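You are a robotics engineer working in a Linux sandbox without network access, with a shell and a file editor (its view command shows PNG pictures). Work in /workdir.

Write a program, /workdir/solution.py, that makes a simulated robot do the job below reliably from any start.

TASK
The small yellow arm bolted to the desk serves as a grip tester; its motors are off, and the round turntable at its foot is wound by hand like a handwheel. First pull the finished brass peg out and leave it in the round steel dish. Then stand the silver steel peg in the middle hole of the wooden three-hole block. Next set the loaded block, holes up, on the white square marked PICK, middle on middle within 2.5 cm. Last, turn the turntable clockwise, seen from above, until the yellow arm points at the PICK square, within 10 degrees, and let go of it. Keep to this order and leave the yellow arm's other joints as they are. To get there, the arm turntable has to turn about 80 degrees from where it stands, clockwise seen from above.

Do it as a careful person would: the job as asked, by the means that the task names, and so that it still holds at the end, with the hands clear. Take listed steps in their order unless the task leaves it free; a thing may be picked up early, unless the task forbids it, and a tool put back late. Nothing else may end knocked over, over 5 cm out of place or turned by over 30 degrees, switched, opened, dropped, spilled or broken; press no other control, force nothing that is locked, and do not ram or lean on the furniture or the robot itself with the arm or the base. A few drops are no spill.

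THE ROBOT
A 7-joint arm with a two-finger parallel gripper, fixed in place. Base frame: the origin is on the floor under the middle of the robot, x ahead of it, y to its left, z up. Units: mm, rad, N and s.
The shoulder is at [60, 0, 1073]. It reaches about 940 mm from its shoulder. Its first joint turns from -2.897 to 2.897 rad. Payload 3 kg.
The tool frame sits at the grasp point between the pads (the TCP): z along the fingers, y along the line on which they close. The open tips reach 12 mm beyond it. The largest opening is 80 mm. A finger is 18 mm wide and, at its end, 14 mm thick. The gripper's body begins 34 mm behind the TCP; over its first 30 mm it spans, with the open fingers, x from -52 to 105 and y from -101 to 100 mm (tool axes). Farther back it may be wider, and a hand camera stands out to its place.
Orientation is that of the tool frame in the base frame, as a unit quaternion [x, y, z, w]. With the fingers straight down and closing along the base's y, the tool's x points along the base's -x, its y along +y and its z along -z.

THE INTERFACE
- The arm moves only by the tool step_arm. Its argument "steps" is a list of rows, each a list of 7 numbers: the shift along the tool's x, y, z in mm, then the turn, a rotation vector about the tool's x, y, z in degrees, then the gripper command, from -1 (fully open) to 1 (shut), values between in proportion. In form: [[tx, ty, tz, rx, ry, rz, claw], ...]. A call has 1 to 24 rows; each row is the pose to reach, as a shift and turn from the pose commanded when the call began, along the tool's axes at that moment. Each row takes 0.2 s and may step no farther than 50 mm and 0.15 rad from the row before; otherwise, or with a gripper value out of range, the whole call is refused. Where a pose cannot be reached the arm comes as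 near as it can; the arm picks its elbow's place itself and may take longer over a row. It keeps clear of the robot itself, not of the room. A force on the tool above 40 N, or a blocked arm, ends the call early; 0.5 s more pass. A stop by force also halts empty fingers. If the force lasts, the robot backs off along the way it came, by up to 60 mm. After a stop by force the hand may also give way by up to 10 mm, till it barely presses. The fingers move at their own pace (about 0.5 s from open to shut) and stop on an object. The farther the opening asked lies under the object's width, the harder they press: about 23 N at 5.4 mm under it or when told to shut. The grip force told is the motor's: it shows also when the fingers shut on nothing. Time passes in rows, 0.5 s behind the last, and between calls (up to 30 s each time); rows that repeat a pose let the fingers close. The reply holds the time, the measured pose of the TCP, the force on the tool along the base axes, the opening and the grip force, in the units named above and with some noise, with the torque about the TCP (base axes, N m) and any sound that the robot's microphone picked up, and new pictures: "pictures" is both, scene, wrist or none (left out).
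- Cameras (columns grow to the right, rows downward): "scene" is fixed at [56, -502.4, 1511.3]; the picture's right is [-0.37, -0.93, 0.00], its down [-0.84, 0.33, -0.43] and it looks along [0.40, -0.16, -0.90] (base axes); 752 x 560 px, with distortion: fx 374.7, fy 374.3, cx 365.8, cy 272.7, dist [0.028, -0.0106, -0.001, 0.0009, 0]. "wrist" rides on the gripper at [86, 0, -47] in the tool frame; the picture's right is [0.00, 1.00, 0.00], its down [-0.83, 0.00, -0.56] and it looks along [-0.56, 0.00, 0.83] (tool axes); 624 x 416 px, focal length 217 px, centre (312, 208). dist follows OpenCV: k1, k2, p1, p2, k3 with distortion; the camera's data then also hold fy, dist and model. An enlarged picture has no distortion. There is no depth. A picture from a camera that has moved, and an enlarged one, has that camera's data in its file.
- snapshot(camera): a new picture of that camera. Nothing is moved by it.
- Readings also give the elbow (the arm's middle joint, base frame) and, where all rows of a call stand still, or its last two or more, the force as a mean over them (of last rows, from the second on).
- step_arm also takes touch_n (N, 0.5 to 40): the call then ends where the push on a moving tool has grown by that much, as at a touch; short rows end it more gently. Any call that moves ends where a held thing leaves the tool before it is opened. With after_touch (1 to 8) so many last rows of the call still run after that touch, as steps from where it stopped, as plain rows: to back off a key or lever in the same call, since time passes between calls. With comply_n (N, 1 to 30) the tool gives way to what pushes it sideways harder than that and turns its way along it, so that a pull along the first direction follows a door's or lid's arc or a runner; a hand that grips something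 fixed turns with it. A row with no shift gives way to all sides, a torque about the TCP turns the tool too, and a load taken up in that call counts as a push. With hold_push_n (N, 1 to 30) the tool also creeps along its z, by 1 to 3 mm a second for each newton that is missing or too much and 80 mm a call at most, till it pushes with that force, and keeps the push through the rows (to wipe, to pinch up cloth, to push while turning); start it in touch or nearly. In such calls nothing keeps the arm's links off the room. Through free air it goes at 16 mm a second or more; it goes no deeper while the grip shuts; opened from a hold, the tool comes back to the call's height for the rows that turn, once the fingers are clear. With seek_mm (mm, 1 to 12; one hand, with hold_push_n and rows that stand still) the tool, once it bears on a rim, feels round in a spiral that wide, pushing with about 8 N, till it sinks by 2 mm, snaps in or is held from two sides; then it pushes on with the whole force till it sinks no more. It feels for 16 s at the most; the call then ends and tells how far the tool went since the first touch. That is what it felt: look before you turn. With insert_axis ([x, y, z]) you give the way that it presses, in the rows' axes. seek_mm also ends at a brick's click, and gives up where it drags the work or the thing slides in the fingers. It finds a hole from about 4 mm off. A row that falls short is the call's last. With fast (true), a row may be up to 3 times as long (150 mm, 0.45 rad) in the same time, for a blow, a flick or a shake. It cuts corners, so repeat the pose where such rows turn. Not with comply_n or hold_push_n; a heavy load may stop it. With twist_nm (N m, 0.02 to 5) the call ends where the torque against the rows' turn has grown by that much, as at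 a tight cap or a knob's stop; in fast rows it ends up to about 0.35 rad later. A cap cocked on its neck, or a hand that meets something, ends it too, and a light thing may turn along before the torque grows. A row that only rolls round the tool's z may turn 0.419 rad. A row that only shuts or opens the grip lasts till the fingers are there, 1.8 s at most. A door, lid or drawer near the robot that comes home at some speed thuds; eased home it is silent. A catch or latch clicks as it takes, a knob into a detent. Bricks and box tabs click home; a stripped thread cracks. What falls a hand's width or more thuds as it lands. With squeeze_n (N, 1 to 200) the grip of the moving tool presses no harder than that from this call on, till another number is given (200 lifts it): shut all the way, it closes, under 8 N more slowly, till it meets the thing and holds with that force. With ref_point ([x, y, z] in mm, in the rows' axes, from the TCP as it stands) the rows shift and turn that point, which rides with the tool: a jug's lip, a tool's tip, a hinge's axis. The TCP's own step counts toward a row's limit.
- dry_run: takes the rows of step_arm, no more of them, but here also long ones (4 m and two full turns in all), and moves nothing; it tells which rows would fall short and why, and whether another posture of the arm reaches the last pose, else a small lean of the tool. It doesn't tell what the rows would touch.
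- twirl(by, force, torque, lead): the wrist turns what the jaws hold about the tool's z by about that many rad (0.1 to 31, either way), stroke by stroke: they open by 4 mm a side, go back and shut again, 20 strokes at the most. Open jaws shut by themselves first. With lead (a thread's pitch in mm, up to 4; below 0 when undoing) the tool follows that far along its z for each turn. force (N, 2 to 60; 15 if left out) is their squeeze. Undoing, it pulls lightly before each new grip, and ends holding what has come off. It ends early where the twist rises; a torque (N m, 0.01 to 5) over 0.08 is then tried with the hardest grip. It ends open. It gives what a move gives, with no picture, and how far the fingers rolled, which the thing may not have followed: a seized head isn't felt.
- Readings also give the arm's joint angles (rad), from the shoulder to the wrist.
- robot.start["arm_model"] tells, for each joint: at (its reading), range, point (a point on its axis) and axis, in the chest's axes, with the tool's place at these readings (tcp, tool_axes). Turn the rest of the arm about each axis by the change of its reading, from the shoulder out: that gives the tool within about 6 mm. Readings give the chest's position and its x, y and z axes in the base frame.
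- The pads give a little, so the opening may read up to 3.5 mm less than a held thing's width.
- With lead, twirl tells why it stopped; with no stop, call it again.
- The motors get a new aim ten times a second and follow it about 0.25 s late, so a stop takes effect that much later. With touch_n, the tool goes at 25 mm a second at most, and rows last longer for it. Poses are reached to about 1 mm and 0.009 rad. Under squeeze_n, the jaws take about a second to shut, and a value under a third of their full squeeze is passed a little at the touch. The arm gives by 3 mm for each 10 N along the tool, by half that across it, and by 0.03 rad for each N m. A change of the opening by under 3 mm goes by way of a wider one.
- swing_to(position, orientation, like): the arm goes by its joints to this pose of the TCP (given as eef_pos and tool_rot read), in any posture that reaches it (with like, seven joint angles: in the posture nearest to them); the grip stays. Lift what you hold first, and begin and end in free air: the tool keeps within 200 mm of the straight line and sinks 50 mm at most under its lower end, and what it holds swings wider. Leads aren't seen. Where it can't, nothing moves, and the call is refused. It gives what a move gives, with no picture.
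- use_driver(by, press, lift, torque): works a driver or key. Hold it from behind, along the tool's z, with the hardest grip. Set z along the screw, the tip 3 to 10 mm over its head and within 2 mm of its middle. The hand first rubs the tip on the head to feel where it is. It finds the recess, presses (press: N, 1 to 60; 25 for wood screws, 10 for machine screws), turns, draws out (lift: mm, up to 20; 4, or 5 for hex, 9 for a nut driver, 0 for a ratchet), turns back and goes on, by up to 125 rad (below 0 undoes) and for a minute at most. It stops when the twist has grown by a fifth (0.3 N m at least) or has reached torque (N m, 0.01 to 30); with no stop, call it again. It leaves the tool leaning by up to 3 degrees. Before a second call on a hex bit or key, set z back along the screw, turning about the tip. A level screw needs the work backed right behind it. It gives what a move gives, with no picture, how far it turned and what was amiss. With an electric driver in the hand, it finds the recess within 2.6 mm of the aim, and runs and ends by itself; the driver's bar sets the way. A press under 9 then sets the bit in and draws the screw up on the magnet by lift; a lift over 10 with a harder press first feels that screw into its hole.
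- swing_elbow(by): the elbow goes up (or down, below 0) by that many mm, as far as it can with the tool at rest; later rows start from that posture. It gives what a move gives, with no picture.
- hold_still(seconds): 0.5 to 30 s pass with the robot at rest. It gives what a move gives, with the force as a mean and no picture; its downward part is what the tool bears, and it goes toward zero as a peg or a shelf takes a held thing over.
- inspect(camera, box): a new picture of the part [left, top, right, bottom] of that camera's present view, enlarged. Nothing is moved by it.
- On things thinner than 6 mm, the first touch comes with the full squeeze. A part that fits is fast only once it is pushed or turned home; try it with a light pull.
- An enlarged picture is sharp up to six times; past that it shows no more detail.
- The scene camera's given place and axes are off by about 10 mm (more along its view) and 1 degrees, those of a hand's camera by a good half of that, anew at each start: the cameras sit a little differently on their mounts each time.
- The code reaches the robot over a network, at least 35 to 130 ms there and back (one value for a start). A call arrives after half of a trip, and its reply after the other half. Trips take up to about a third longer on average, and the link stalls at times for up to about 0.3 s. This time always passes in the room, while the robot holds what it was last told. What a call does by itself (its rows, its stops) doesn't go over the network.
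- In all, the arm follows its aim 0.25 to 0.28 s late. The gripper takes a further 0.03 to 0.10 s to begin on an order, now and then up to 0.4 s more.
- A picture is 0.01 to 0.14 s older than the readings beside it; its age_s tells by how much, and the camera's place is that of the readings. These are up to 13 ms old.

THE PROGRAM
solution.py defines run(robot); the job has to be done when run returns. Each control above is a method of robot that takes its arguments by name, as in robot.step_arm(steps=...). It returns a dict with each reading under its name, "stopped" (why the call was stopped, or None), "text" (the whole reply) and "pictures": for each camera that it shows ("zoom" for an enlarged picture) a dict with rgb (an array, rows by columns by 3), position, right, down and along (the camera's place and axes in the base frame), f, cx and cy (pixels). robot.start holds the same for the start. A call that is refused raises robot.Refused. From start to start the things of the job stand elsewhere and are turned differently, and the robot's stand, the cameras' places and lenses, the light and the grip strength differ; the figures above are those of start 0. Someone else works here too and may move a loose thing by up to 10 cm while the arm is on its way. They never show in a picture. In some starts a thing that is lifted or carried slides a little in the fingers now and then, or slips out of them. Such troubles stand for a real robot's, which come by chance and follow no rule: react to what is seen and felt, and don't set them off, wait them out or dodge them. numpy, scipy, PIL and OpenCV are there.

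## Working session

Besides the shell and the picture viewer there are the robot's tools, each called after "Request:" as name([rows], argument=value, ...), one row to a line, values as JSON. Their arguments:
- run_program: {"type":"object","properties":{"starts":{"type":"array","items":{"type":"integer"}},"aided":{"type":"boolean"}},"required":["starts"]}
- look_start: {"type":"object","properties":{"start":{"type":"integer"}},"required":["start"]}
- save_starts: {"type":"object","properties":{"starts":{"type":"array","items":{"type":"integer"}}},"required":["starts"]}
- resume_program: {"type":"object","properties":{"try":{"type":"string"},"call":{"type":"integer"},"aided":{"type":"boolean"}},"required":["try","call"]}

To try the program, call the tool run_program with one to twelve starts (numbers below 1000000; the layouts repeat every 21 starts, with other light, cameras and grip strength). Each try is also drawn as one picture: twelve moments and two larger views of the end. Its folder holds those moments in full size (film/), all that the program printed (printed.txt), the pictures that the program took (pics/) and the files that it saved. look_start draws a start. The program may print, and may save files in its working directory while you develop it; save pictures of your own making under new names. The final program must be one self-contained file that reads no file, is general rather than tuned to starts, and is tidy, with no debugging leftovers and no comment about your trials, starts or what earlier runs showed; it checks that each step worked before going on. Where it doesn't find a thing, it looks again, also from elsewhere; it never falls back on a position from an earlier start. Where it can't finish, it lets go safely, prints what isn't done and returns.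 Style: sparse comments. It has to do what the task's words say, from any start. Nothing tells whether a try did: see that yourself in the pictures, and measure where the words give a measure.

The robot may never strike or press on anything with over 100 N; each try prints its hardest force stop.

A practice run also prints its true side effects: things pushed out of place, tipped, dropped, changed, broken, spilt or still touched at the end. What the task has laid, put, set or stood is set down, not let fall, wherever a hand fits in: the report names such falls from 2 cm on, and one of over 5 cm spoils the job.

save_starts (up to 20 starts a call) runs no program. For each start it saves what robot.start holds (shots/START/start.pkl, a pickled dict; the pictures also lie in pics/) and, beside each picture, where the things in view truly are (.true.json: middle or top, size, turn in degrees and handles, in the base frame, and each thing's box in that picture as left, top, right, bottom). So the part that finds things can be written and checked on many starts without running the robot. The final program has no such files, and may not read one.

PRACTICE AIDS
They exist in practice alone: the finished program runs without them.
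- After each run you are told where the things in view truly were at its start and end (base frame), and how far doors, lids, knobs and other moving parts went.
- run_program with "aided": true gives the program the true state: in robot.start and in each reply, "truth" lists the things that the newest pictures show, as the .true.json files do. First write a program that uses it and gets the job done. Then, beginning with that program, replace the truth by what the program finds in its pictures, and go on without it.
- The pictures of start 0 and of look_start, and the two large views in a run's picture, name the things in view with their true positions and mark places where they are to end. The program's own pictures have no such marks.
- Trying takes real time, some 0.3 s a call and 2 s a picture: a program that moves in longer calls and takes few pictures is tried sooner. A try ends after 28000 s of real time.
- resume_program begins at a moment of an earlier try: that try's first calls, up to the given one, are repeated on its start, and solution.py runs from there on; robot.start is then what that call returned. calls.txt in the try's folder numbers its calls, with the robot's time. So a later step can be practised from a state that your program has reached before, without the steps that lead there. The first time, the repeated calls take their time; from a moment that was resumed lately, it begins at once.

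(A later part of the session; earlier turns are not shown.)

Request:
run_program(starts=[126,127,128,129,130,131,132,133,134,135,136])

```text
start 126: the program ran to its end; ended at 203 s after 174 calls; force stops 0; side effects: none; picture: runs/031_start126/film.png
truly, at the start (base frame, mm): brass peg middle [173.0, -763.0, 796.0], turned -180.0 degrees; steel parts dish middle [312.0, -752.0, 777.0], turned 18.0 degrees; steel peg middle [260.0, -540.0, 790.0], turned -180.0 degrees; peg hole b top [123.0, -763.0, 766.0], turned -180.0 degrees; peg block middle [123.0, -763.0, 773.0], turned -180.0 degrees; pick sticker top [30.0, -670.0, 760.0], turned -180.0 degrees; arm turntable middle [30.0, -900.0, 852.0], turned to 80.0 degrees (shut 0.0, open 90.0); emergency stop knob middle [280.0, -640.0, 836.0], slid to 0.0 (shut 0.0, open 7.0)
truly, at the end (base frame, mm): brass peg middle [302.0, -758.0, 778.0], turned -30.0 degrees; steel parts dish middle [312.0, -752.0, 777.0], turned 18.0 degrees; steel peg middle [32.0, -670.0, 796.0], turned -179.0 degrees; peg hole b top [32.0, -670.0, 766.0], turned -180.0 degrees; peg block middle [32.0, -670.0, 773.0], turned -180.0 degrees; pick sticker top [30.0, -670.0, 760.0], turned -180.0 degrees; arm turntable middle [30.0, -900.0, 852.0], turned to 2.2 degrees (shut 0.0, open 90.0); forearm link middle [24.0, -738.0, 997.0], turned to 55.3 degrees (shut 0.0, open 120.0); arm wrist link middle [22.0, -684.0, 962.0], turned to 90.0 degrees (shut 0.0, open 90.0); right gripper jaw middle [-5.0, -685.0, 922.0], slid to 0.0 (shut 0.0, open 21.0); left gripper jaw middle [49.0, -683.0, 922.0], slid to 0.0 (shut 0.0, open 21.0); upper arm link middle [28.0, -849.0, 948.0], turned to 35.2 degrees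 (shut 0.0, open 85.0); test cube middle [-142.0, -563.0, 772.0], turned -175.0 degrees; test cube middle [-70.0, -555.0, 772.0], turned 171.0 degrees; test cube middle [-214.0, -555.0, 772.0], turned -161.0 degrees; test cube middle [-286.0, -563.0, 772.0], turned -147.0 degrees
truly, parts that move: arm turntable turns from 0 (shut) to 90 (open) degrees: 80 at the start, 2.2 to 80 on the way, 2.2 at the end; emergency stop knob slides from 0 (shut) to 7 (open) mm: 0 at the start, 0 to 0 on the way, 0 at the end; forearm link turns from 0 (shut) to 120 (open) degrees: 55 at the start, 55 to 55.3 on the way, 55.3 at the end; upper arm link turns from 0 (shut) to 85 (open) degrees: 35 at the start, 35 to 35.2 on the way, 35.2 at the end; left gripper jaw slides from 0 (shut) to 21 (open) mm: 0 at the start, 0 to 0 on the way, 0 at the end; arm wrist link turns from 0 (shut) to 90 (open) degrees: 90 at the start, 90 to 90 on the way, 90 at the end; bench scale tare button slides from 0 (shut) to 2 (open) mm: -0 at the start, -0 to -0 on the way, -0 at the end; right gripper jaw slides from 0 (shut) to 21 (open) mm: 0 at the start, 0 to 0 on the way, 0 at the end
Done.

start 127: the program ran to its end; ended at 197 s after 169 calls; force stops 0; side effects: none; picture: runs/031_start127/film.png
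truly, at the start (base frame, mm): brass peg middle [487.0, 298.0, 796.0], turned -90.0 degrees; steel parts dish middle [758.0, 325.0, 777.0], turned -90.0 degrees; steel peg middle [540.0, 310.0, 790.0], turned -90.0 degrees; peg hole b top [487.0, 248.0, 766.0], turned -90.0 degrees; peg block middle [487.0, 248.0, 773.0], turned -90.0 degrees; pick sticker top [670.0, 80.0, 760.0], turned -90.0 degrees; arm turntable middle [900.0, 80.0, 852.0], turned to 80.0 degrees (shut 0.0, open 90.0); test cube middle [555.0, -164.0, 772.0], turned -71.0 degrees; test cube middle [563.0, -92.0, 772.0], turned -85.0 degrees; test cube middle [563.0, -236.0, 772.0], turned -57.0 degrees; test cube middle [555.0, -20.0, 772.0], turned -99.0 degrees; left gripper jaw middle [836.0, -128.0, 924.0], slid to 0.0 (shut 0.0, open 21.0); cross screwdriver middle [575.0, -380.0, 775.0], turned -86.0 degrees; arm wrist link middle [862.0, -133.0, 963.0], turned to 90.0 degrees (shut 0.0, open 90.0); forearm link middle [872.0, -79.0, 998.0], turned to 55.0 degrees (shut 0.0, open 120.0); right gripper jaw middle [889.0, -137.0, 924.0], slid to 0.0 (shut 0.0, open 21.0)
truly, at the end (base frame, mm): brass peg middle [756.0, 326.0, 778.0], turned -151.0 degrees; steel parts dish middle [758.0, 325.0, 777.0], turned -90.0 degrees; steel peg middle [671.0, 80.0, 796.0], turned -90.0 degrees; peg hole b top [671.0, 80.0, 766.0], turned -90.0 degrees; peg block middle [671.0, 80.0, 773.0], turned -90.0 degrees; pick sticker top [670.0, 80.0, 760.0], turned -90.0 degrees; arm turntable middle [900.0, 80.0, 852.0], turned to 1.1 degrees (shut 0.0, open 90.0); forearm link middle [738.0, 77.0, 997.0], turned to 55.3 degrees (shut 0.0, open 120.0); arm wrist link middle [684.0, 76.0, 962.0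], turned to 90.0 degrees (shut 0.0, open 90.0); right gripper jaw middle [685.0, 49.0, 922.0], slid to 0.0 (shut 0.0, open 21.0); upper arm link middle [849.0, 79.0, 948.0], turned to 35.2 degrees (shut 0.0, open 85.0); left gripper jaw middle [684.0, 103.0, 922.0], slid to 0.0 (shut 0.0, open 21.0); test cube middle [563.0, -92.0, 772.0], turned -85.0 degrees; test cube middle [555.0, -20.0, 772.0], turned -99.0 degrees; test cube middle [555.0, -164.0, 772.0], turned -71.0 degrees; test cube middle [563.0, -236.0, 772.0], turned -57.0 degrees
truly, parts that move: arm turntable turns from 0 (shut) to 90 (open) degrees: 80 at the start, 1.1 to 80 on the way, 1.1 at the end; left gripper jaw slides from 0 (shut) to 21 (open) mm: 0 at the start, 0 to 0 on the way, 0 at the end; arm wrist link turns from 0 (shut) to 90 (open) degrees: 90 at the start, 90 to 90 on the way, 90 at the end; forearm link turns from 0 (shut) to 120 (open) degrees: 55 at the start, 55 to 55.3 on the way, 55.3 at the end; right gripper jaw slides from 0 (shut) to 21 (open) mm: 0 at the start, 0 to 0 on the way, 0 at the end; upper arm link turns from 0 (shut) to 85 (open) degrees: 35 at the start, 35 to 35.2 on the way, 35.2 at the end; emergency stop knob slides from 0 (shut) to 7 (open) mm: 0 at the start, 0 to 0 on the way, 0 at the end; bench scale tare button slides from 0 (shut) to 2 (open) mm: -0 at the start, -0 to -0 on the way, -0 at the end
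Done.

start 128: the program ran to its end; ended at 203 s after 169 calls; force stops 0; side effects: none; picture: runs/031_start128/film.png
truly, at the start (base frame, mm): brass peg middle [524.0, 193.0, 796.0], turned -90.0 degrees; steel parts dish middle [728.0, 256.0, 777.0], turned 161.0 degrees; steel peg middle [540.0, 310.0, 790.0], turned -90.0 degrees; peg hole b top [524.0, 143.0, 766.0], turned -90.0 degrees; peg block middle [524.0, 143.0, 773.0], turned -90.0 degrees; pick sticker top [670.0, 80.0, 760.0], turned -90.0 degrees; arm turntable middle [900.0, 80.0, 852.0], turned to 80.0 degrees (shut 0.0, open 90.0); test cube middle [555.0, -20.0, 772.0], turned -99.0 degrees; test cube middle [563.0, -92.0, 772.0], turned -85.0 degrees; test cube middle [555.0, -164.0, 772.0], turned -71.0 degrees; test cube middle [563.0, -236.0, 772.0], turned -57.0 degrees; left gripper jaw middle [836.0, -128.0, 924.0], slid to 0.0 (shut 0.0, open 21.0); forearm link middle [872.0, -79.0, 998.0], turned to 55.0 degrees (shut 0.0, open 120.0); arm wrist link middle [862.0, -133.0, 963.0], turned to 90.0 degrees (shut 0.0, open 90.0); emergency stop knob middle [640.0, 330.0, 836.0], slid to 0.0 (shut 0.0, open 7.0); upper arm link middle [891.0, 30.0, 948.0], turned to 35.0 degrees (shut 0.0, open 85.0)
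truly, at the end (base frame, mm): brass peg middle [726.0, 261.0, 778.0], turned 45.0 degrees; steel parts dish middle [728.0, 256.0, 777.0], turned 161.0 degrees; steel peg middle [670.0, 80.0, 796.0], turned -90.0 degrees; peg hole b top [670.0, 80.0, 766.0], turned -90.0 degrees; peg block middle [670.0, 80.0, 773.0], turned -90.0 degrees; pick sticker top [670.0, 80.0, 760.0], turned -90.0 degrees; arm turntable middle [900.0, 80.0, 852.0], turned to 1.9 degrees (shut 0.0, open 90.0); forearm link middle [738.0, 74.0, 997.0], turned to 55.3 degrees (shut 0.0, open 120.0); arm wrist link middle [684.0, 73.0, 962.0], turned to 90.0 degrees (shut 0.0, open 90.0); right gripper jaw middle [685.0, 46.0, 922.0], slid to 0.0 (shut 0.0, open 21.0); upper arm link middle [849.0, 78.0, 948.0], turned to 35.2 degrees (shut 0.0, open 85.0); left gripper jaw middle [683.0, 100.0, 922.0], slid to 0.0 (shut 0.0, open 21.0); test cube middle [563.0, -92.0, 772.0], turned -85.0 degrees; test cube middle [555.0, -20.0, 772.0], turned -99.0 degrees; test cube middle [555.0, -164.0, 772.0], turned -71.0 degrees; test cube middle [563.0, -236.0, 772.0], turned -57.0 degrees
truly, parts that move: arm turntable turns from 0 (shut) to 90 (open) degrees: 80 at the start, 1.9 to 80 on the way, 1.9 at the end; left gripper jaw slides from 0 (shut) to 21 (open) mm: 0 at the start, 0 to 0 on the way, 0 at the end; forearm link turns from 0 (shut) to 120 (open) degrees: 55 at the start, 55 to 55.3 on the way, 55.3 at the end; arm wrist link turns from 0 (shut) to 90 (open) degrees: 90 at the start, 90 to 90 on the way, 90 at the end; emergency stop knob slides from 0 (shut) to 7 (open) mm: 0 at the start, 0 to 0 on the way, 0 at the end; upper arm link turns from 0 (shut) to 85 (open) degrees: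 35 at the start, 35 to 35.2 on the way, 35.2 at the end; right gripper jaw slides from 0 (shut) to 21 (open) mm: 0 at the start, 0 to 0 on the way, 0 at the end; bench scale tare button slides from 0 (shut) to 2 (open) mm: -0 at the start, -0 to -0 on the way, -0 at the end
Done.

start 129: the program ran to its end; ended at 205 s after 171 calls; force stops 0; side effects: none; picture: runs/031_start129/film.png
truly, at the start (base frame, mm): brass peg middle [521.0, 149.0, 796.0], turned -90.0 degrees; steel parts dish middle [741.0, 302.0, 777.0], turned 10.0 degrees; steel peg middle [540.0, 310.0, 790.0], turned -90.0 degrees; peg hole b top [521.0, 99.0, 766.0], turned -90.0 degrees; peg block middle [521.0, 99.0, 773.0], turned -90.0 degrees; pick sticker top [670.0, 80.0, 760.0], turned -90.0 degrees; arm turntable middle [900.0, 80.0, 852.0], turned to 80.0 degrees (shut 0.0, open 90.0); test cube middle [563.0, -236.0, 772.0], turned -57.0 degrees; test cube middle [555.0, -164.0, 772.0], turned -71.0 degrees; cross screwdriver middle [575.0, -380.0, 775.0], turned -86.0 degrees; test cube middle [563.0, -92.0, 772.0], turned -85.0 degrees; test cube middle [555.0, -20.0, 772.0], turned -99.0 degrees
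truly, at the end (base frame, mm): brass peg middle [741.0, 302.0, 778.0], turned 30.0 degrees; steel parts dish middle [741.0, 302.0, 777.0], turned 10.0 degrees; steel peg middle [670.0, 80.0, 796.0], turned -91.0 degrees; peg hole b top [670.0, 80.0, 766.0], turned -90.0 degrees; peg block middle [670.0, 80.0, 773.0], turned -90.0 degrees; pick sticker top [670.0, 80.0, 760.0], turned -90.0 degrees; arm turntable middle [900.0, 80.0, 852.0], turned to 2.7 degrees (shut 0.0, open 90.0); forearm link middle [738.0, 72.0, 997.0], turned to 55.3 degrees (shut 0.0, open 120.0); arm wrist link middle [684.0, 70.0, 962.0], turned to 90.0 degrees (shut 0.0, open 90.0); right gripper jaw middle [686.0, 43.0, 922.0], slid to 0.0 (shut 0.0, open 21.0); upper arm link middle [849.0, 77.0, 948.0], turned to 35.2 degrees (shut 0.0, open 85.0); left gripper jaw middle [683.0, 97.0, 922.0], slid to 0.0 (shut 0.0, open 21.0); test cube middle [563.0, -92.0, 772.0], turned -85.0 degrees; test cube middle [555.0, -20.0, 772.0], turned -99.0 degrees; test cube middle [555.0, -164.0, 772.0], turned -71.0 degrees; test cube middle [563.0, -236.0, 772.0], turned -57.0 degrees
truly, parts that move: arm turntable turns from 0 (shut) to 90 (open) degrees: 80 at the start, 2.7 to 80 on the way, 2.7 at the end; left gripper jaw slides from 0 (shut) to 21 (open) mm: 0 at the start, 0 to 0 on the way, 0 at the end; forearm link turns from 0 (shut) to 120 (open) degrees: 55 at the start, 55 to 55.3 on the way, 55.3 at the end; upper arm link turns from 0 (shut) to 85 (open) degrees: 35 at the start, 35 to 35.2 on the way, 35.2 at the end; emergency stop knob slides from 0 (shut) to 7 (open) mm: 0 at the start, 0 to 0 on the way, 0 at the end; arm wrist link turns from 0 (shut) to 90 (open) degrees: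 90 at the start, 90 to 90 on the way, 90 at the end; bench scale tare button slides from 0 (shut) to 2 (open) mm: -0 at the start, -0 to -0 on the way, -0 at the end; right gripper jaw slides from 0 (shut) to 21 (open) mm: 0 at the start, 0 to 0 on the way, 0 at the end
Done.

start 130: the program ran to its end; ended at 226 s after 182 calls; force stops 0; side effects: none; picture: runs/031_start130/film.png
truly, at the start (base frame, mm): brass peg middle [781.0, 220.0, 796.0], turned -90.0 degrees; steel parts dish middle [753.0, 340.0, 777.0], turned 179.0 degrees; steel peg middle [540.0, 360.0, 790.0], turned -90.0 degrees; peg hole b top [781.0, 170.0, 766.0], turned -90.0 degrees; peg block middle [781.0, 170.0, 773.0], turned -90.0 degrees; pick sticker top [670.0, 130.0, 760.0], turned -90.0 degrees; arm turntable middle [900.0, 130.0, 852.0], turned to 80.0 degrees (shut 0.0, open 90.0); test cube middle [555.0, 30.0, 772.0], turned -99.0 degrees; test cube middle [563.0, -42.0, 772.0], turned -85.0 degrees; test cube middle [555.0, -114.0, 772.0], turned -71.0 degrees; test cube middle [563.0, -186.0, 772.0], turned -57.0 degrees
truly, at the end (base frame, mm): brass peg middle [751.0, 344.0, 778.0], turned -150.0 degrees; steel parts dish middle [753.0, 340.0, 777.0], turned 179.0 degrees; steel peg middle [671.0, 128.0, 796.0], turned -90.0 degrees; peg hole b top [671.0, 129.0, 766.0], turned -90.0 degrees; peg block middle [671.0, 129.0, 773.0], turned -90.0 degrees; pick sticker top [670.0, 130.0, 760.0], turned -90.0 degrees; arm turntable middle [900.0, 130.0, 852.0], turned to 2.5 degrees (shut 0.0, open 90.0); forearm link middle [738.0, 123.0, 997.0], turned to 55.3 degrees (shut 0.0, open 120.0); arm wrist link middle [684.0, 121.0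, 962.0], turned to 90.0 degrees (shut 0.0, open 90.0); right gripper jaw middle [686.0, 94.0, 922.0], slid to 0.0 (shut 0.0, open 21.0); upper arm link middle [849.0, 128.0, 948.0], turned to 35.2 degrees (shut 0.0, open 85.0); left gripper jaw middle [683.0, 147.0, 922.0], slid to 0.0 (shut 0.0, open 21.0); test cube middle [555.0, 30.0, 772.0], turned -99.0 degrees; test cube middle [563.0, -42.0, 772.0], turned -85.0 degrees; test cube middle [555.0, -114.0, 772.0], turned -71.0 degrees; test cube middle [563.0, -186.0, 772.0], turned -57.0 degrees
truly, parts that move: arm turntable turns from 0 (shut) to 90 (open) degrees: 80 at the start, 2.5 to 80 on the way, 2.5 at the end; forearm link turns from 0 (shut) to 120 (open) degrees: 55 at the start, 55 to 55.3 on the way, 55.3 at the end; left gripper jaw slides from 0 (shut) to 21 (open) mm: 0 at the start, 0 to 0 on the way, 0 at the end; arm wrist link turns from 0 (shut) to 90 (open) degrees: 90 at the start, 90 to 90 on the way, 90 at the end; upper arm link turns from 0 (shut) to 85 (open) degrees: 35 at the start, 35 to 35.2 on the way, 35.2 at the end; right gripper jaw slides from 0 (shut) to 21 (open) mm: 0 at the start, 0 to 0 on the way, 0 at the end; emergency stop knob slides from 0 (shut) to 7 (open) mm: 0 at the start, 0 to 0 on the way, 0 at the end; bench scale tare button slides from 0 (shut) to 2 (open) mm: -0 at the start, -0 to -0 on the way, -0 at the end
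Done.

start 131: the program ran to its end; ended at 198 s after 168 calls; force stops 0; side effects: none; picture: runs/031_start131/film.png
truly, at the start (base frame, mm): brass peg middle [677.0, 55.0, 796.0], turned -90.0 degrees; steel parts dish middle [786.0, 279.0, 777.0], turned -91.0 degrees; steel peg middle [590.0, 360.0, 790.0], turned -90.0 degrees; peg hole b top [677.0, 5.0, 766.0], turned -90.0 degrees; peg block middle [677.0, 5.0, 773.0], turned -90.0 degrees; pick sticker top [720.0, 130.0, 760.0], turned -90.0 degrees; arm turntable middle [950.0, 130.0, 852.0], turned to 80.0 degrees (shut 0.0, open 90.0); test cube middle [605.0, 30.0, 772.0], turned -99.0 degrees; test cube middle [613.0, -42.0, 772.0], turned -85.0 degrees
truly, at the end (base frame, mm): brass peg middle [789.0, 286.0, 778.0], turned -88.0 degrees; steel parts dish middle [786.0, 279.0, 777.0], turned -91.0 degrees; steel peg middle [719.0, 130.0, 796.0], turned -89.0 degrees; peg hole b top [719.0, 129.0, 766.0], turned -90.0 degrees; peg block middle [719.0, 129.0, 773.0], turned -90.0 degrees; pick sticker top [720.0, 130.0, 760.0], turned -90.0 degrees; arm turntable middle [950.0, 130.0, 852.0], turned to 1.3 degrees (shut 0.0, open 90.0); forearm link middle [788.0, 126.0, 997.0], turned to 55.3 degrees (shut 0.0, open 120.0); arm wrist link middle [734.0, 125.0, 962.0], turned to 90.0 degrees (shut 0.0, open 90.0); right gripper jaw middle [735.0, 98.0, 922.0], slid to 0.0 (shut 0.0, open 21.0); upper arm link middle [899.0, 129.0, 948.0], turned to 35.2 degrees (shut 0.0, open 85.0); left gripper jaw middle [734.0, 152.0, 922.0], slid to 0.0 (shut 0.0, open 21.0); test cube middle [605.0, 30.0, 772.0], turned -99.0 degrees; test cube middle [613.0, -42.0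, 772.0], turned -85.0 degrees; test cube middle [605.0, -114.0, 772.0], turned -71.0 degrees; test cube middle [613.0, -186.0, 772.0], turned -57.0 degrees
truly, parts that move: arm turntable turns from 0 (shut) to 90 (open) degrees: 80 at the start, 1.3 to 80 on the way, 1.3 at the end; emergency stop knob slides from 0 (shut) to 7 (open) mm: 0 at the start, 0 to 0 on the way, 0 at the end; forearm link turns from 0 (shut) to 120 (open) degrees: 55 at the start, 55 to 55.3 on the way, 55.3 at the end; upper arm link turns from 0 (shut) to 85 (open) degrees: 35 at the start, 35 to 35.2 on the way, 35.2 at the end; left gripper jaw slides from 0 (shut) to 21 (open) mm: 0 at the start, 0 to 0 on the way, 0 at the end; arm wrist link turns from 0 (shut) to 90 (open) degrees: 90 at the start, 90 to 90 on the way, 90 at the end; bench scale tare button slides from 0 (shut) to 2 (open) mm: -0 at the start, -0 to -0 on the way, -0 at the end; right gripper jaw slides from 0 (shut) to 21 (open) mm: 0 at the start, 0 to 0 on the way, 0 at the end
Done.

start 132: the program ran to its end; ended at 213 s after 184 calls; force stops 0; side effects: none; picture: runs/031_start132/film.png
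truly, at the start (base frame, mm): brass peg middle [449.0, 382.0, 796.0], turned -90.0 degrees; steel parts dish middle [758.0, 375.0, 777.0], turned -90.0 degrees; steel peg middle [540.0, 360.0, 790.0], turned -90.0 degrees; peg hole b top [449.0, 332.0, 766.0], turned -90.0 degrees; peg block middle [449.0, 332.0, 773.0], turned -90.0 degrees; pick sticker top [670.0, 130.0, 760.0], turned -90.0 degrees; arm turntable middle [900.0, 130.0, 852.0], turned to 80.0 degrees (shut 0.0, open 90.0)
truly, at the end (base frame, mm): brass peg middle [754.0, 383.0, 778.0], turned -165.0 degrees; steel parts dish middle [758.0, 375.0, 777.0], turned -90.0 degrees; steel peg middle [669.0, 129.0, 796.0], turned -90.0 degrees; peg hole b top [670.0, 129.0, 766.0], turned -90.0 degrees; peg block middle [670.0, 129.0, 773.0], turned -90.0 degrees; pick sticker top [670.0, 130.0, 760.0], turned -90.0 degrees; arm turntable middle [900.0, 130.0, 852.0], turned to 3.9 degrees (shut 0.0, open 90.0); forearm link middle [739.0, 119.0, 997.0], turned to 55.3 degrees (shut 0.0, open 120.0); arm wrist link middle [684.0, 115.0, 962.0], turned to 90.0 degrees (shut 0.0, open 90.0); right gripper jaw middle [687.0, 88.0, 922.0], slid to 0.0 (shut 0.0, open 21.0); upper arm link middle [849.0, 126.0, 948.0], turned to 35.2 degrees (shut 0.0, open 85.0); left gripper jaw middle [683.0, 142.0, 922.0], slid to 0.0 (shut 0.0, open 21.0); test cube middle [555.0, 30.0, 772.0], turned -99.0 degrees; test cube middle [563.0, -42.0, 772.0], turned -85.0 degrees; test cube middle [555.0, -114.0, 772.0], turned -71.0 degrees; test cube middle [563.0, -186.0, 772.0], turned -57.0 degrees
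truly, parts that move: arm turntable turns from 0 (shut) to 90 (open) degrees: 80 at the start, 3.9 to 80 on the way, 3.9 at the end; forearm link turns from 0 (shut) to 120 (open) degrees: 55 at the start, 55 to 55.3 on the way, 55.3 at the end; emergency stop knob slides from 0 (shut) to 7 (open) mm: 0 at the start, 0 to 0 on the way, 0 at the end; upper arm link turns from 0 (shut) to 85 (open) degrees: 35 at the start, 35 to 35.2 on the way, 35.2 at the end; left gripper jaw slides from 0 (shut) to 21 (open) mm: 0 at the start, 0 to 0 on the way, 0 at the end; arm wrist link turns from 0 (shut) to 90 (open) degrees: 90 at the start, 90 to 90 on the way, 90 at the end; bench scale tare button slides from 0 (shut) to 2 (open) mm: -0 at the start, -0 to -0 on the way, -0 at the end; right gripper jaw slides from 0 (shut) to 21 (open) mm: 0 at the start, 0 to 0 on the way, 0 at the end
Done.

start 133: the program ran to its end; ended at 265 s after 223 calls; force stops 0; side effects: none; picture: runs/031_start133/film.png
truly, at the start (base frame, mm): brass peg middle [434.0, 368.0, 796.0], turned -90.0 degrees; steel parts dish middle [810.0, 308.0, 777.0], turned -87.0 degrees; steel peg middle [590.0, 360.0, 790.0], turned -90.0 degrees; peg hole b top [434.0, 318.0, 766.0], turned -90.0 degrees; peg block middle [434.0, 318.0, 773.0], turned -90.0 degrees; pick sticker top [720.0, 130.0, 760.0], turned -90.0 degrees; arm turntable middle [950.0, 130.0, 852.0], turned to 80.0 degrees (shut 0.0, open 90.0); emergency stop knob middle [690.0, 380.0, 836.0], slid to 0.0 (shut 0.0, open 7.0)
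truly, at the end (base frame, mm): brass peg middle [813.0, 314.0, 778.0], turned 180.0 degrees; steel parts dish middle [810.0, 308.0, 777.0], turned -87.0 degrees; steel peg middle [721.0, 132.0, 796.0], turned -92.0 degrees; peg hole b top [721.0, 132.0, 766.0], turned -92.0 degrees; peg block middle [721.0, 132.0, 773.0], turned -92.0 degrees; pick sticker top [720.0, 130.0, 760.0], turned -90.0 degrees; arm turntable middle [950.0, 130.0, 852.0], turned to 2.1 degrees (shut 0.0, open 90.0); forearm link middle [788.0, 124.0, 997.0], turned to 55.3 degrees (shut 0.0, open 120.0); arm wrist link middle [734.0, 122.0, 962.0], turned to 90.0 degrees (shut 0.0, open 90.0); right gripper jaw middle [735.0, 95.0, 922.0], slid to 0.0 (shut 0.0, open 21.0); left gripper jaw middle [733.0, 149.0, 922.0], slid to 0.0 (shut 0.0, open 21.0); upper arm link middle [899.0, 128.0, 948.0], turned to 35.2 degrees (shut 0.0, open 85.0); test cube middle [613.0, -42.0, 772.0], turned -85.0 degrees; test cube middle [605.0, 30.0, 772.0], turned -99.0 degrees; test cube middle [605.0, -114.0, 772.0], turned -71.0 degrees; test cube middle [613.0, -186.0, 772.0], turned -57.0 degrees
truly, parts that move: arm turntable turns from 0 (shut) to 90 (open) degrees: 80 at the start, 2.1 to 80 on the way, 2.1 at the end; emergency stop knob slides from 0 (shut) to 7 (open) mm: 0 at the start, 0 to 0 on the way, 0 at the end; forearm link turns from 0 (shut) to 120 (open) degrees: 55 at the start, 55 to 55.3 on the way, 55.3 at the end; upper arm link turns from 0 (shut) to 85 (open) degrees: 35 at the start, 35 to 35.2 on the way, 35.2 at the end; left gripper jaw slides from 0 (shut) to 21 (open) mm: 0 at the start, 0 to 0 on the way, 0 at the end; arm wrist link turns from 0 (shut) to 90 (open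) degrees: 90 at the start, 90 to 90 on the way, 90 at the end; bench scale tare button slides from 0 (shut) to 2 (open) mm: -0 at the start, -0 to -0 on the way, -0 at the end; right gripper jaw slides from 0 (shut) to 21 (open) mm: 0 at the start, 0 to 0 on the way, 0 at the end
Looking again: a move was stopped: stopped in row 8: the held thing left the tool; the commanded pose is now the measured one.
Done.

start 134: the program ran to its end; ended at 288 s after 224 calls; force stops 0; side effects: none; picture: runs/031_start134/film.png
truly, at the start (base frame, mm): brass peg middle [744.0, 271.0, 796.0], turned -90.0 degrees; steel parts dish middle [748.0, 374.0, 777.0], turned 179.0 degrees; steel peg middle [540.0, 310.0, 790.0], turned -90.0 degrees; peg hole b top [744.0, 221.0, 766.0], turned -90.0 degrees; peg block middle [744.0, 221.0, 773.0], turned -90.0 degrees; pick sticker top [670.0, 80.0, 760.0], turned -90.0 degrees; arm turntable middle [900.0, 80.0, 852.0], turned to 80.0 degrees (shut 0.0, open 90.0); test cube middle [563.0, -92.0, 772.0], turned -85.0 degrees; test cube middle [555.0, -164.0, 772.0], turned -71.0 degrees; test cube middle [555.0, -20.0, 772.0], turned -99.0 degrees; test cube middle [563.0, -236.0, 772.0], turned -57.0 degrees; cross screwdriver middle [575.0, -380.0, 775.0], turned -86.0 degrees
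truly, at the end (base frame, mm): brass peg middle [753.0, 367.0, 778.0], turned -22.0 degrees; steel parts dish middle [748.0, 374.0, 777.0], turned 179.0 degrees; steel peg middle [671.0, 82.0, 796.0], turned -84.0 degrees; peg hole b top [671.0, 82.0, 766.0], turned -84.0 degrees; peg block middle [671.0, 82.0, 773.0], turned -84.0 degrees; pick sticker top [670.0, 80.0, 760.0], turned -90.0 degrees; arm turntable middle [900.0, 80.0, 852.0], turned to 3.9 degrees (shut 0.0, open 90.0); arm wrist link middle [684.0, 65.0, 962.0], turned to 90.0 degrees (shut 0.0, open 90.0); forearm link middle [739.0, 69.0, 997.0], turned to 55.3 degrees (shut 0.0, open 120.0); right gripper jaw middle [686.0, 39.0, 922.0], slid to 0.0 (shut 0.0, open 21.0); left gripper jaw middle [683.0, 92.0, 922.0], slid to 0.0 (shut 0.0, open 21.0); upper arm link middle [849.0, 76.0, 948.0], turned to 35.2 degrees (shut 0.0, open 85.0); test cube middle [563.0, -92.0, 772.0], turned -85.0 degrees; test cube middle [555.0, -20.0, 772.0], turned -99.0 degrees; test cube middle [555.0, -164.0, 772.0], turned -71.0 degrees; test cube middle [563.0, -236.0, 772.0], turned -57.0 degrees
truly, parts that move: arm turntable turns from 0 (shut) to 90 (open) degrees: 80 at the start, 3.9 to 80 on the way, 3.9 at the end; left gripper jaw slides from 0 (shut) to 21 (open) mm: 0 at the start, 0 to 0 on the way, 0 at the end; forearm link turns from 0 (shut) to 120 (open) degrees: 55 at the start, 55 to 55.3 on the way, 55.3 at the end; arm wrist link turns from 0 (shut) to 90 (open) degrees: 90 at the start, 90 to 90 on the way, 90 at the end; right gripper jaw slides from 0 (shut) to 21 (open) mm: 0 at the start, 0 to 0 on the way, 0 at the end; upper arm link turns from 0 (shut) to 85 (open) degrees: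 35 at the start, 35 to 35.2 on the way, 35.2 at the end; emergency stop knob slides from 0 (shut) to 7 (open) mm: 0 at the start, 0 to 0 on the way, 0 at the end; bench scale tare button slides from 0 (shut) to 2 (open) mm: -0 at the start, -0 to -0 on the way, -0 at the end
Looking again: a move was stopped: stopped in row 8: the held thing left the tool; the commanded pose is now the measured one.
Done.

start 135: the program ran to its end; ended at 214 s after 173 calls; force stops 0; side effects: none; picture: runs/031_start135/film.png
truly, at the start (base frame, mm): brass peg middle [615.0, 128.0, 796.0], turned -90.0 degrees; steel parts dish middle [787.0, 282.0, 777.0], turned 58.0 degrees; steel peg middle [590.0, 260.0, 790.0], turned -90.0 degrees; peg hole b top [615.0, 78.0, 766.0], turned -90.0 degrees; peg block middle [615.0, 78.0, 773.0], turned -90.0 degrees; pick sticker top [720.0, 30.0, 760.0], turned -90.0 degrees; arm turntable middle [950.0, 30.0, 852.0], turned to 80.0 degrees (shut 0.0, open 90.0); test cube middle [605.0, -70.0, 772.0], turned -99.0 degrees; emergency stop knob middle [690.0, 280.0, 836.0], slid to 0.0 (shut 0.0, open 7.0); test cube middle [613.0, -142.0, 772.0], turned -85.0 degrees; upper arm link middle [941.0, -20.0, 948.0], turned to 35.0 degrees (shut 0.0, open 85.0); test cube middle [605.0, -214.0, 772.0], turned -71.0 degrees; forearm link middle [922.0, -129.0, 998.0], turned to 55.0 degrees (shut 0.0, open 120.0); left gripper jaw middle [886.0, -178.0, 924.0], slid to 0.0 (shut 0.0, open 21.0)
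truly, at the end (base frame, mm): brass peg middle [795.0, 283.0, 778.0], turned -60.0 degrees; steel parts dish middle [787.0, 282.0, 777.0], turned 58.0 degrees; steel peg middle [720.0, 30.0, 796.0], turned -90.0 degrees; peg hole b top [720.0, 31.0, 766.0], turned -90.0 degrees; peg block middle [720.0, 31.0, 773.0], turned -90.0 degrees; pick sticker top [720.0, 30.0, 760.0], turned -90.0 degrees; arm turntable middle [950.0, 30.0, 852.0], turned to 1.2 degrees (shut 0.0, open 90.0); forearm link middle [788.0, 26.0, 997.0], turned to 55.3 degrees (shut 0.0, open 120.0); arm wrist link middle [734.0, 25.0, 962.0], turned to 90.0 degrees (shut 0.0, open 90.0); right gripper jaw middle [735.0, -1.0, 922.0], slid to 0.0 (shut 0.0, open 21.0); upper arm link middle [899.0, 29.0, 948.0], turned to 35.2 degrees (shut 0.0, open 85.0); left gripper jaw middle [734.0, 52.0, 922.0], slid to 0.0 (shut 0.0, open 21.0); test cube middle [613.0, -142.0, 772.0], turned -85.0 degrees; test cube middle [605.0, -70.0, 772.0], turned -99.0 degrees; test cube middle [605.0, -214.0, 772.0], turned -71.0 degrees; test cube middle [613.0, -286.0, 772.0], turned -57.0 degrees
truly, parts that move: arm turntable turns from 0 (shut) to 90 (open) degrees: 80 at the start, 1.2 to 80 on the way, 1.2 at the end; emergency stop knob slides from 0 (shut) to 7 (open) mm: 0 at the start, 0 to 0 on the way, 0 at the end; upper arm link turns from 0 (shut) to 85 (open) degrees: 35 at the start, 35 to 35.2 on the way, 35.2 at the end; forearm link turns from 0 (shut) to 120 (open) degrees: 55 at the start, 55 to 55.3 on the way, 55.3 at the end; left gripper jaw slides from 0 (shut) to 21 (open) mm: 0 at the start, 0 to 0 on the way, 0 at the end; arm wrist link turns from 0 (shut) to 90 (open) degrees: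 90 at the start, 90 to 90 on the way, 90 at the end; bench scale tare button slides from 0 (shut) to 2 (open) mm: -0 at the start, -0 to -0 on the way, -0 at the end; right gripper jaw slides from 0 (shut) to 21 (open) mm: 0 at the start, 0 to 0 on the way, 0 at the end
Done.

start 136: the program ran to its end; ended at 216 s after 170 calls; force stops 0; side effects: none; picture: runs/031_start136/film.png
truly, at the start (base frame, mm): brass peg middle [475.0, 383.0, 796.0], turned -90.0 degrees; steel parts dish middle [758.0, 325.0, 777.0], turned -90.0 degrees; steel peg middle [540.0, 310.0, 790.0], turned -90.0 degrees; peg hole b top [475.0, 333.0, 766.0], turned -90.0 degrees; peg block middle [475.0, 333.0, 773.0], turned -90.0 degrees; pick sticker top [670.0, 80.0, 760.0], turned -90.0 degrees; arm turntable middle [900.0, 80.0, 852.0], turned to 80.0 degrees (shut 0.0, open 90.0); test cube middle [555.0, -164.0, 772.0], turned -71.0 degrees; test cube middle [563.0, -92.0, 772.0], turned -85.0 degrees; test cube middle [563.0, -236.0, 772.0], turned -57.0 degrees; test cube middle [555.0, -20.0, 772.0], turned -99.0 degrees; left gripper jaw middle [836.0, -128.0, 924.0], slid to 0.0 (shut 0.0, open 21.0); cross screwdriver middle [575.0, -380.0, 775.0], turned -86.0 degrees; arm wrist link middle [862.0, -133.0, 963.0], turned to 90.0 degrees (shut 0.0, open 90.0); forearm link middle [872.0, -79.0, 998.0], turned to 55.0 degrees (shut 0.0, open 120.0)
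truly, at the end (base frame, mm): brass peg middle [754.0, 329.0, 778.0], turned -150.0 degrees; steel parts dish middle [758.0, 325.0, 777.0], turned -90.0 degrees; steel peg middle [669.0, 81.0, 796.0], turned -90.0 degrees; peg hole b top [668.0, 81.0, 766.0], turned -90.0 degrees; peg block middle [668.0, 81.0, 773.0], turned -90.0 degrees; pick sticker top [670.0, 80.0, 760.0], turned -90.0 degrees; arm turntable middle [900.0, 80.0, 852.0], turned to 3.8 degrees (shut 0.0, open 90.0); forearm link middle [738.0, 69.0, 997.0], turned to 55.3 degrees (shut 0.0, open 120.0); arm wrist link middle [684.0, 66.0, 962.0], turned to 90.0 degrees (shut 0.0, open 90.0); right gripper jaw middle [686.0, 39.0, 922.0], slid to 0.0 (shut 0.0, open 21.0); upper arm link middle [849.0, 76.0, 948.0], turned to 35.2 degrees (shut 0.0, open 85.0); left gripper jaw middle [683.0, 92.0, 922.0], slid to 0.0 (shut 0.0, open 21.0); test cube middle [563.0, -92.0, 772.0], turned -85.0 degrees; test cube middle [555.0, -20.0, 772.0], turned -99.0 degrees; test cube middle [555.0, -164.0, 772.0], turned -71.0 degrees; test cube middle [563.0, -236.0, 772.0], turned -57.0 degrees
truly, parts that move: arm turntable turns from 0 (shut) to 90 (open) degrees: 80 at the start, 3.8 to 80 on the way, 3.8 at the end; left gripper jaw slides from 0 (shut) to 21 (open) mm: 0 at the start, 0 to 0 on the way, 0 at the end; arm wrist link turns from 0 (shut) to 90 (open) degrees: 90 at the start, 90 to 90 on the way, 90 at the end; forearm link turns from 0 (shut) to 120 (open) degrees: 55 at the start, 55 to 55.3 on the way, 55.3 at the end; right gripper jaw slides from 0 (shut) to 21 (open) mm: 0 at the start, 0 to 0 on the way, 0 at the end; upper arm link turns from 0 (shut) to 85 (open) degrees: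 35 at the start, 35 to 35.2 on the way, 35.2 at the end; emergency stop knob slides from 0 (shut) to 7 (open) mm: 0 at the start, 0 to 0 on the way, 0 at the end; bench scale tare button slides from 0 (shut) to 2 (open) mm: -0 at the start, -0 to -0 on the way, -0 at the end
Done.
```

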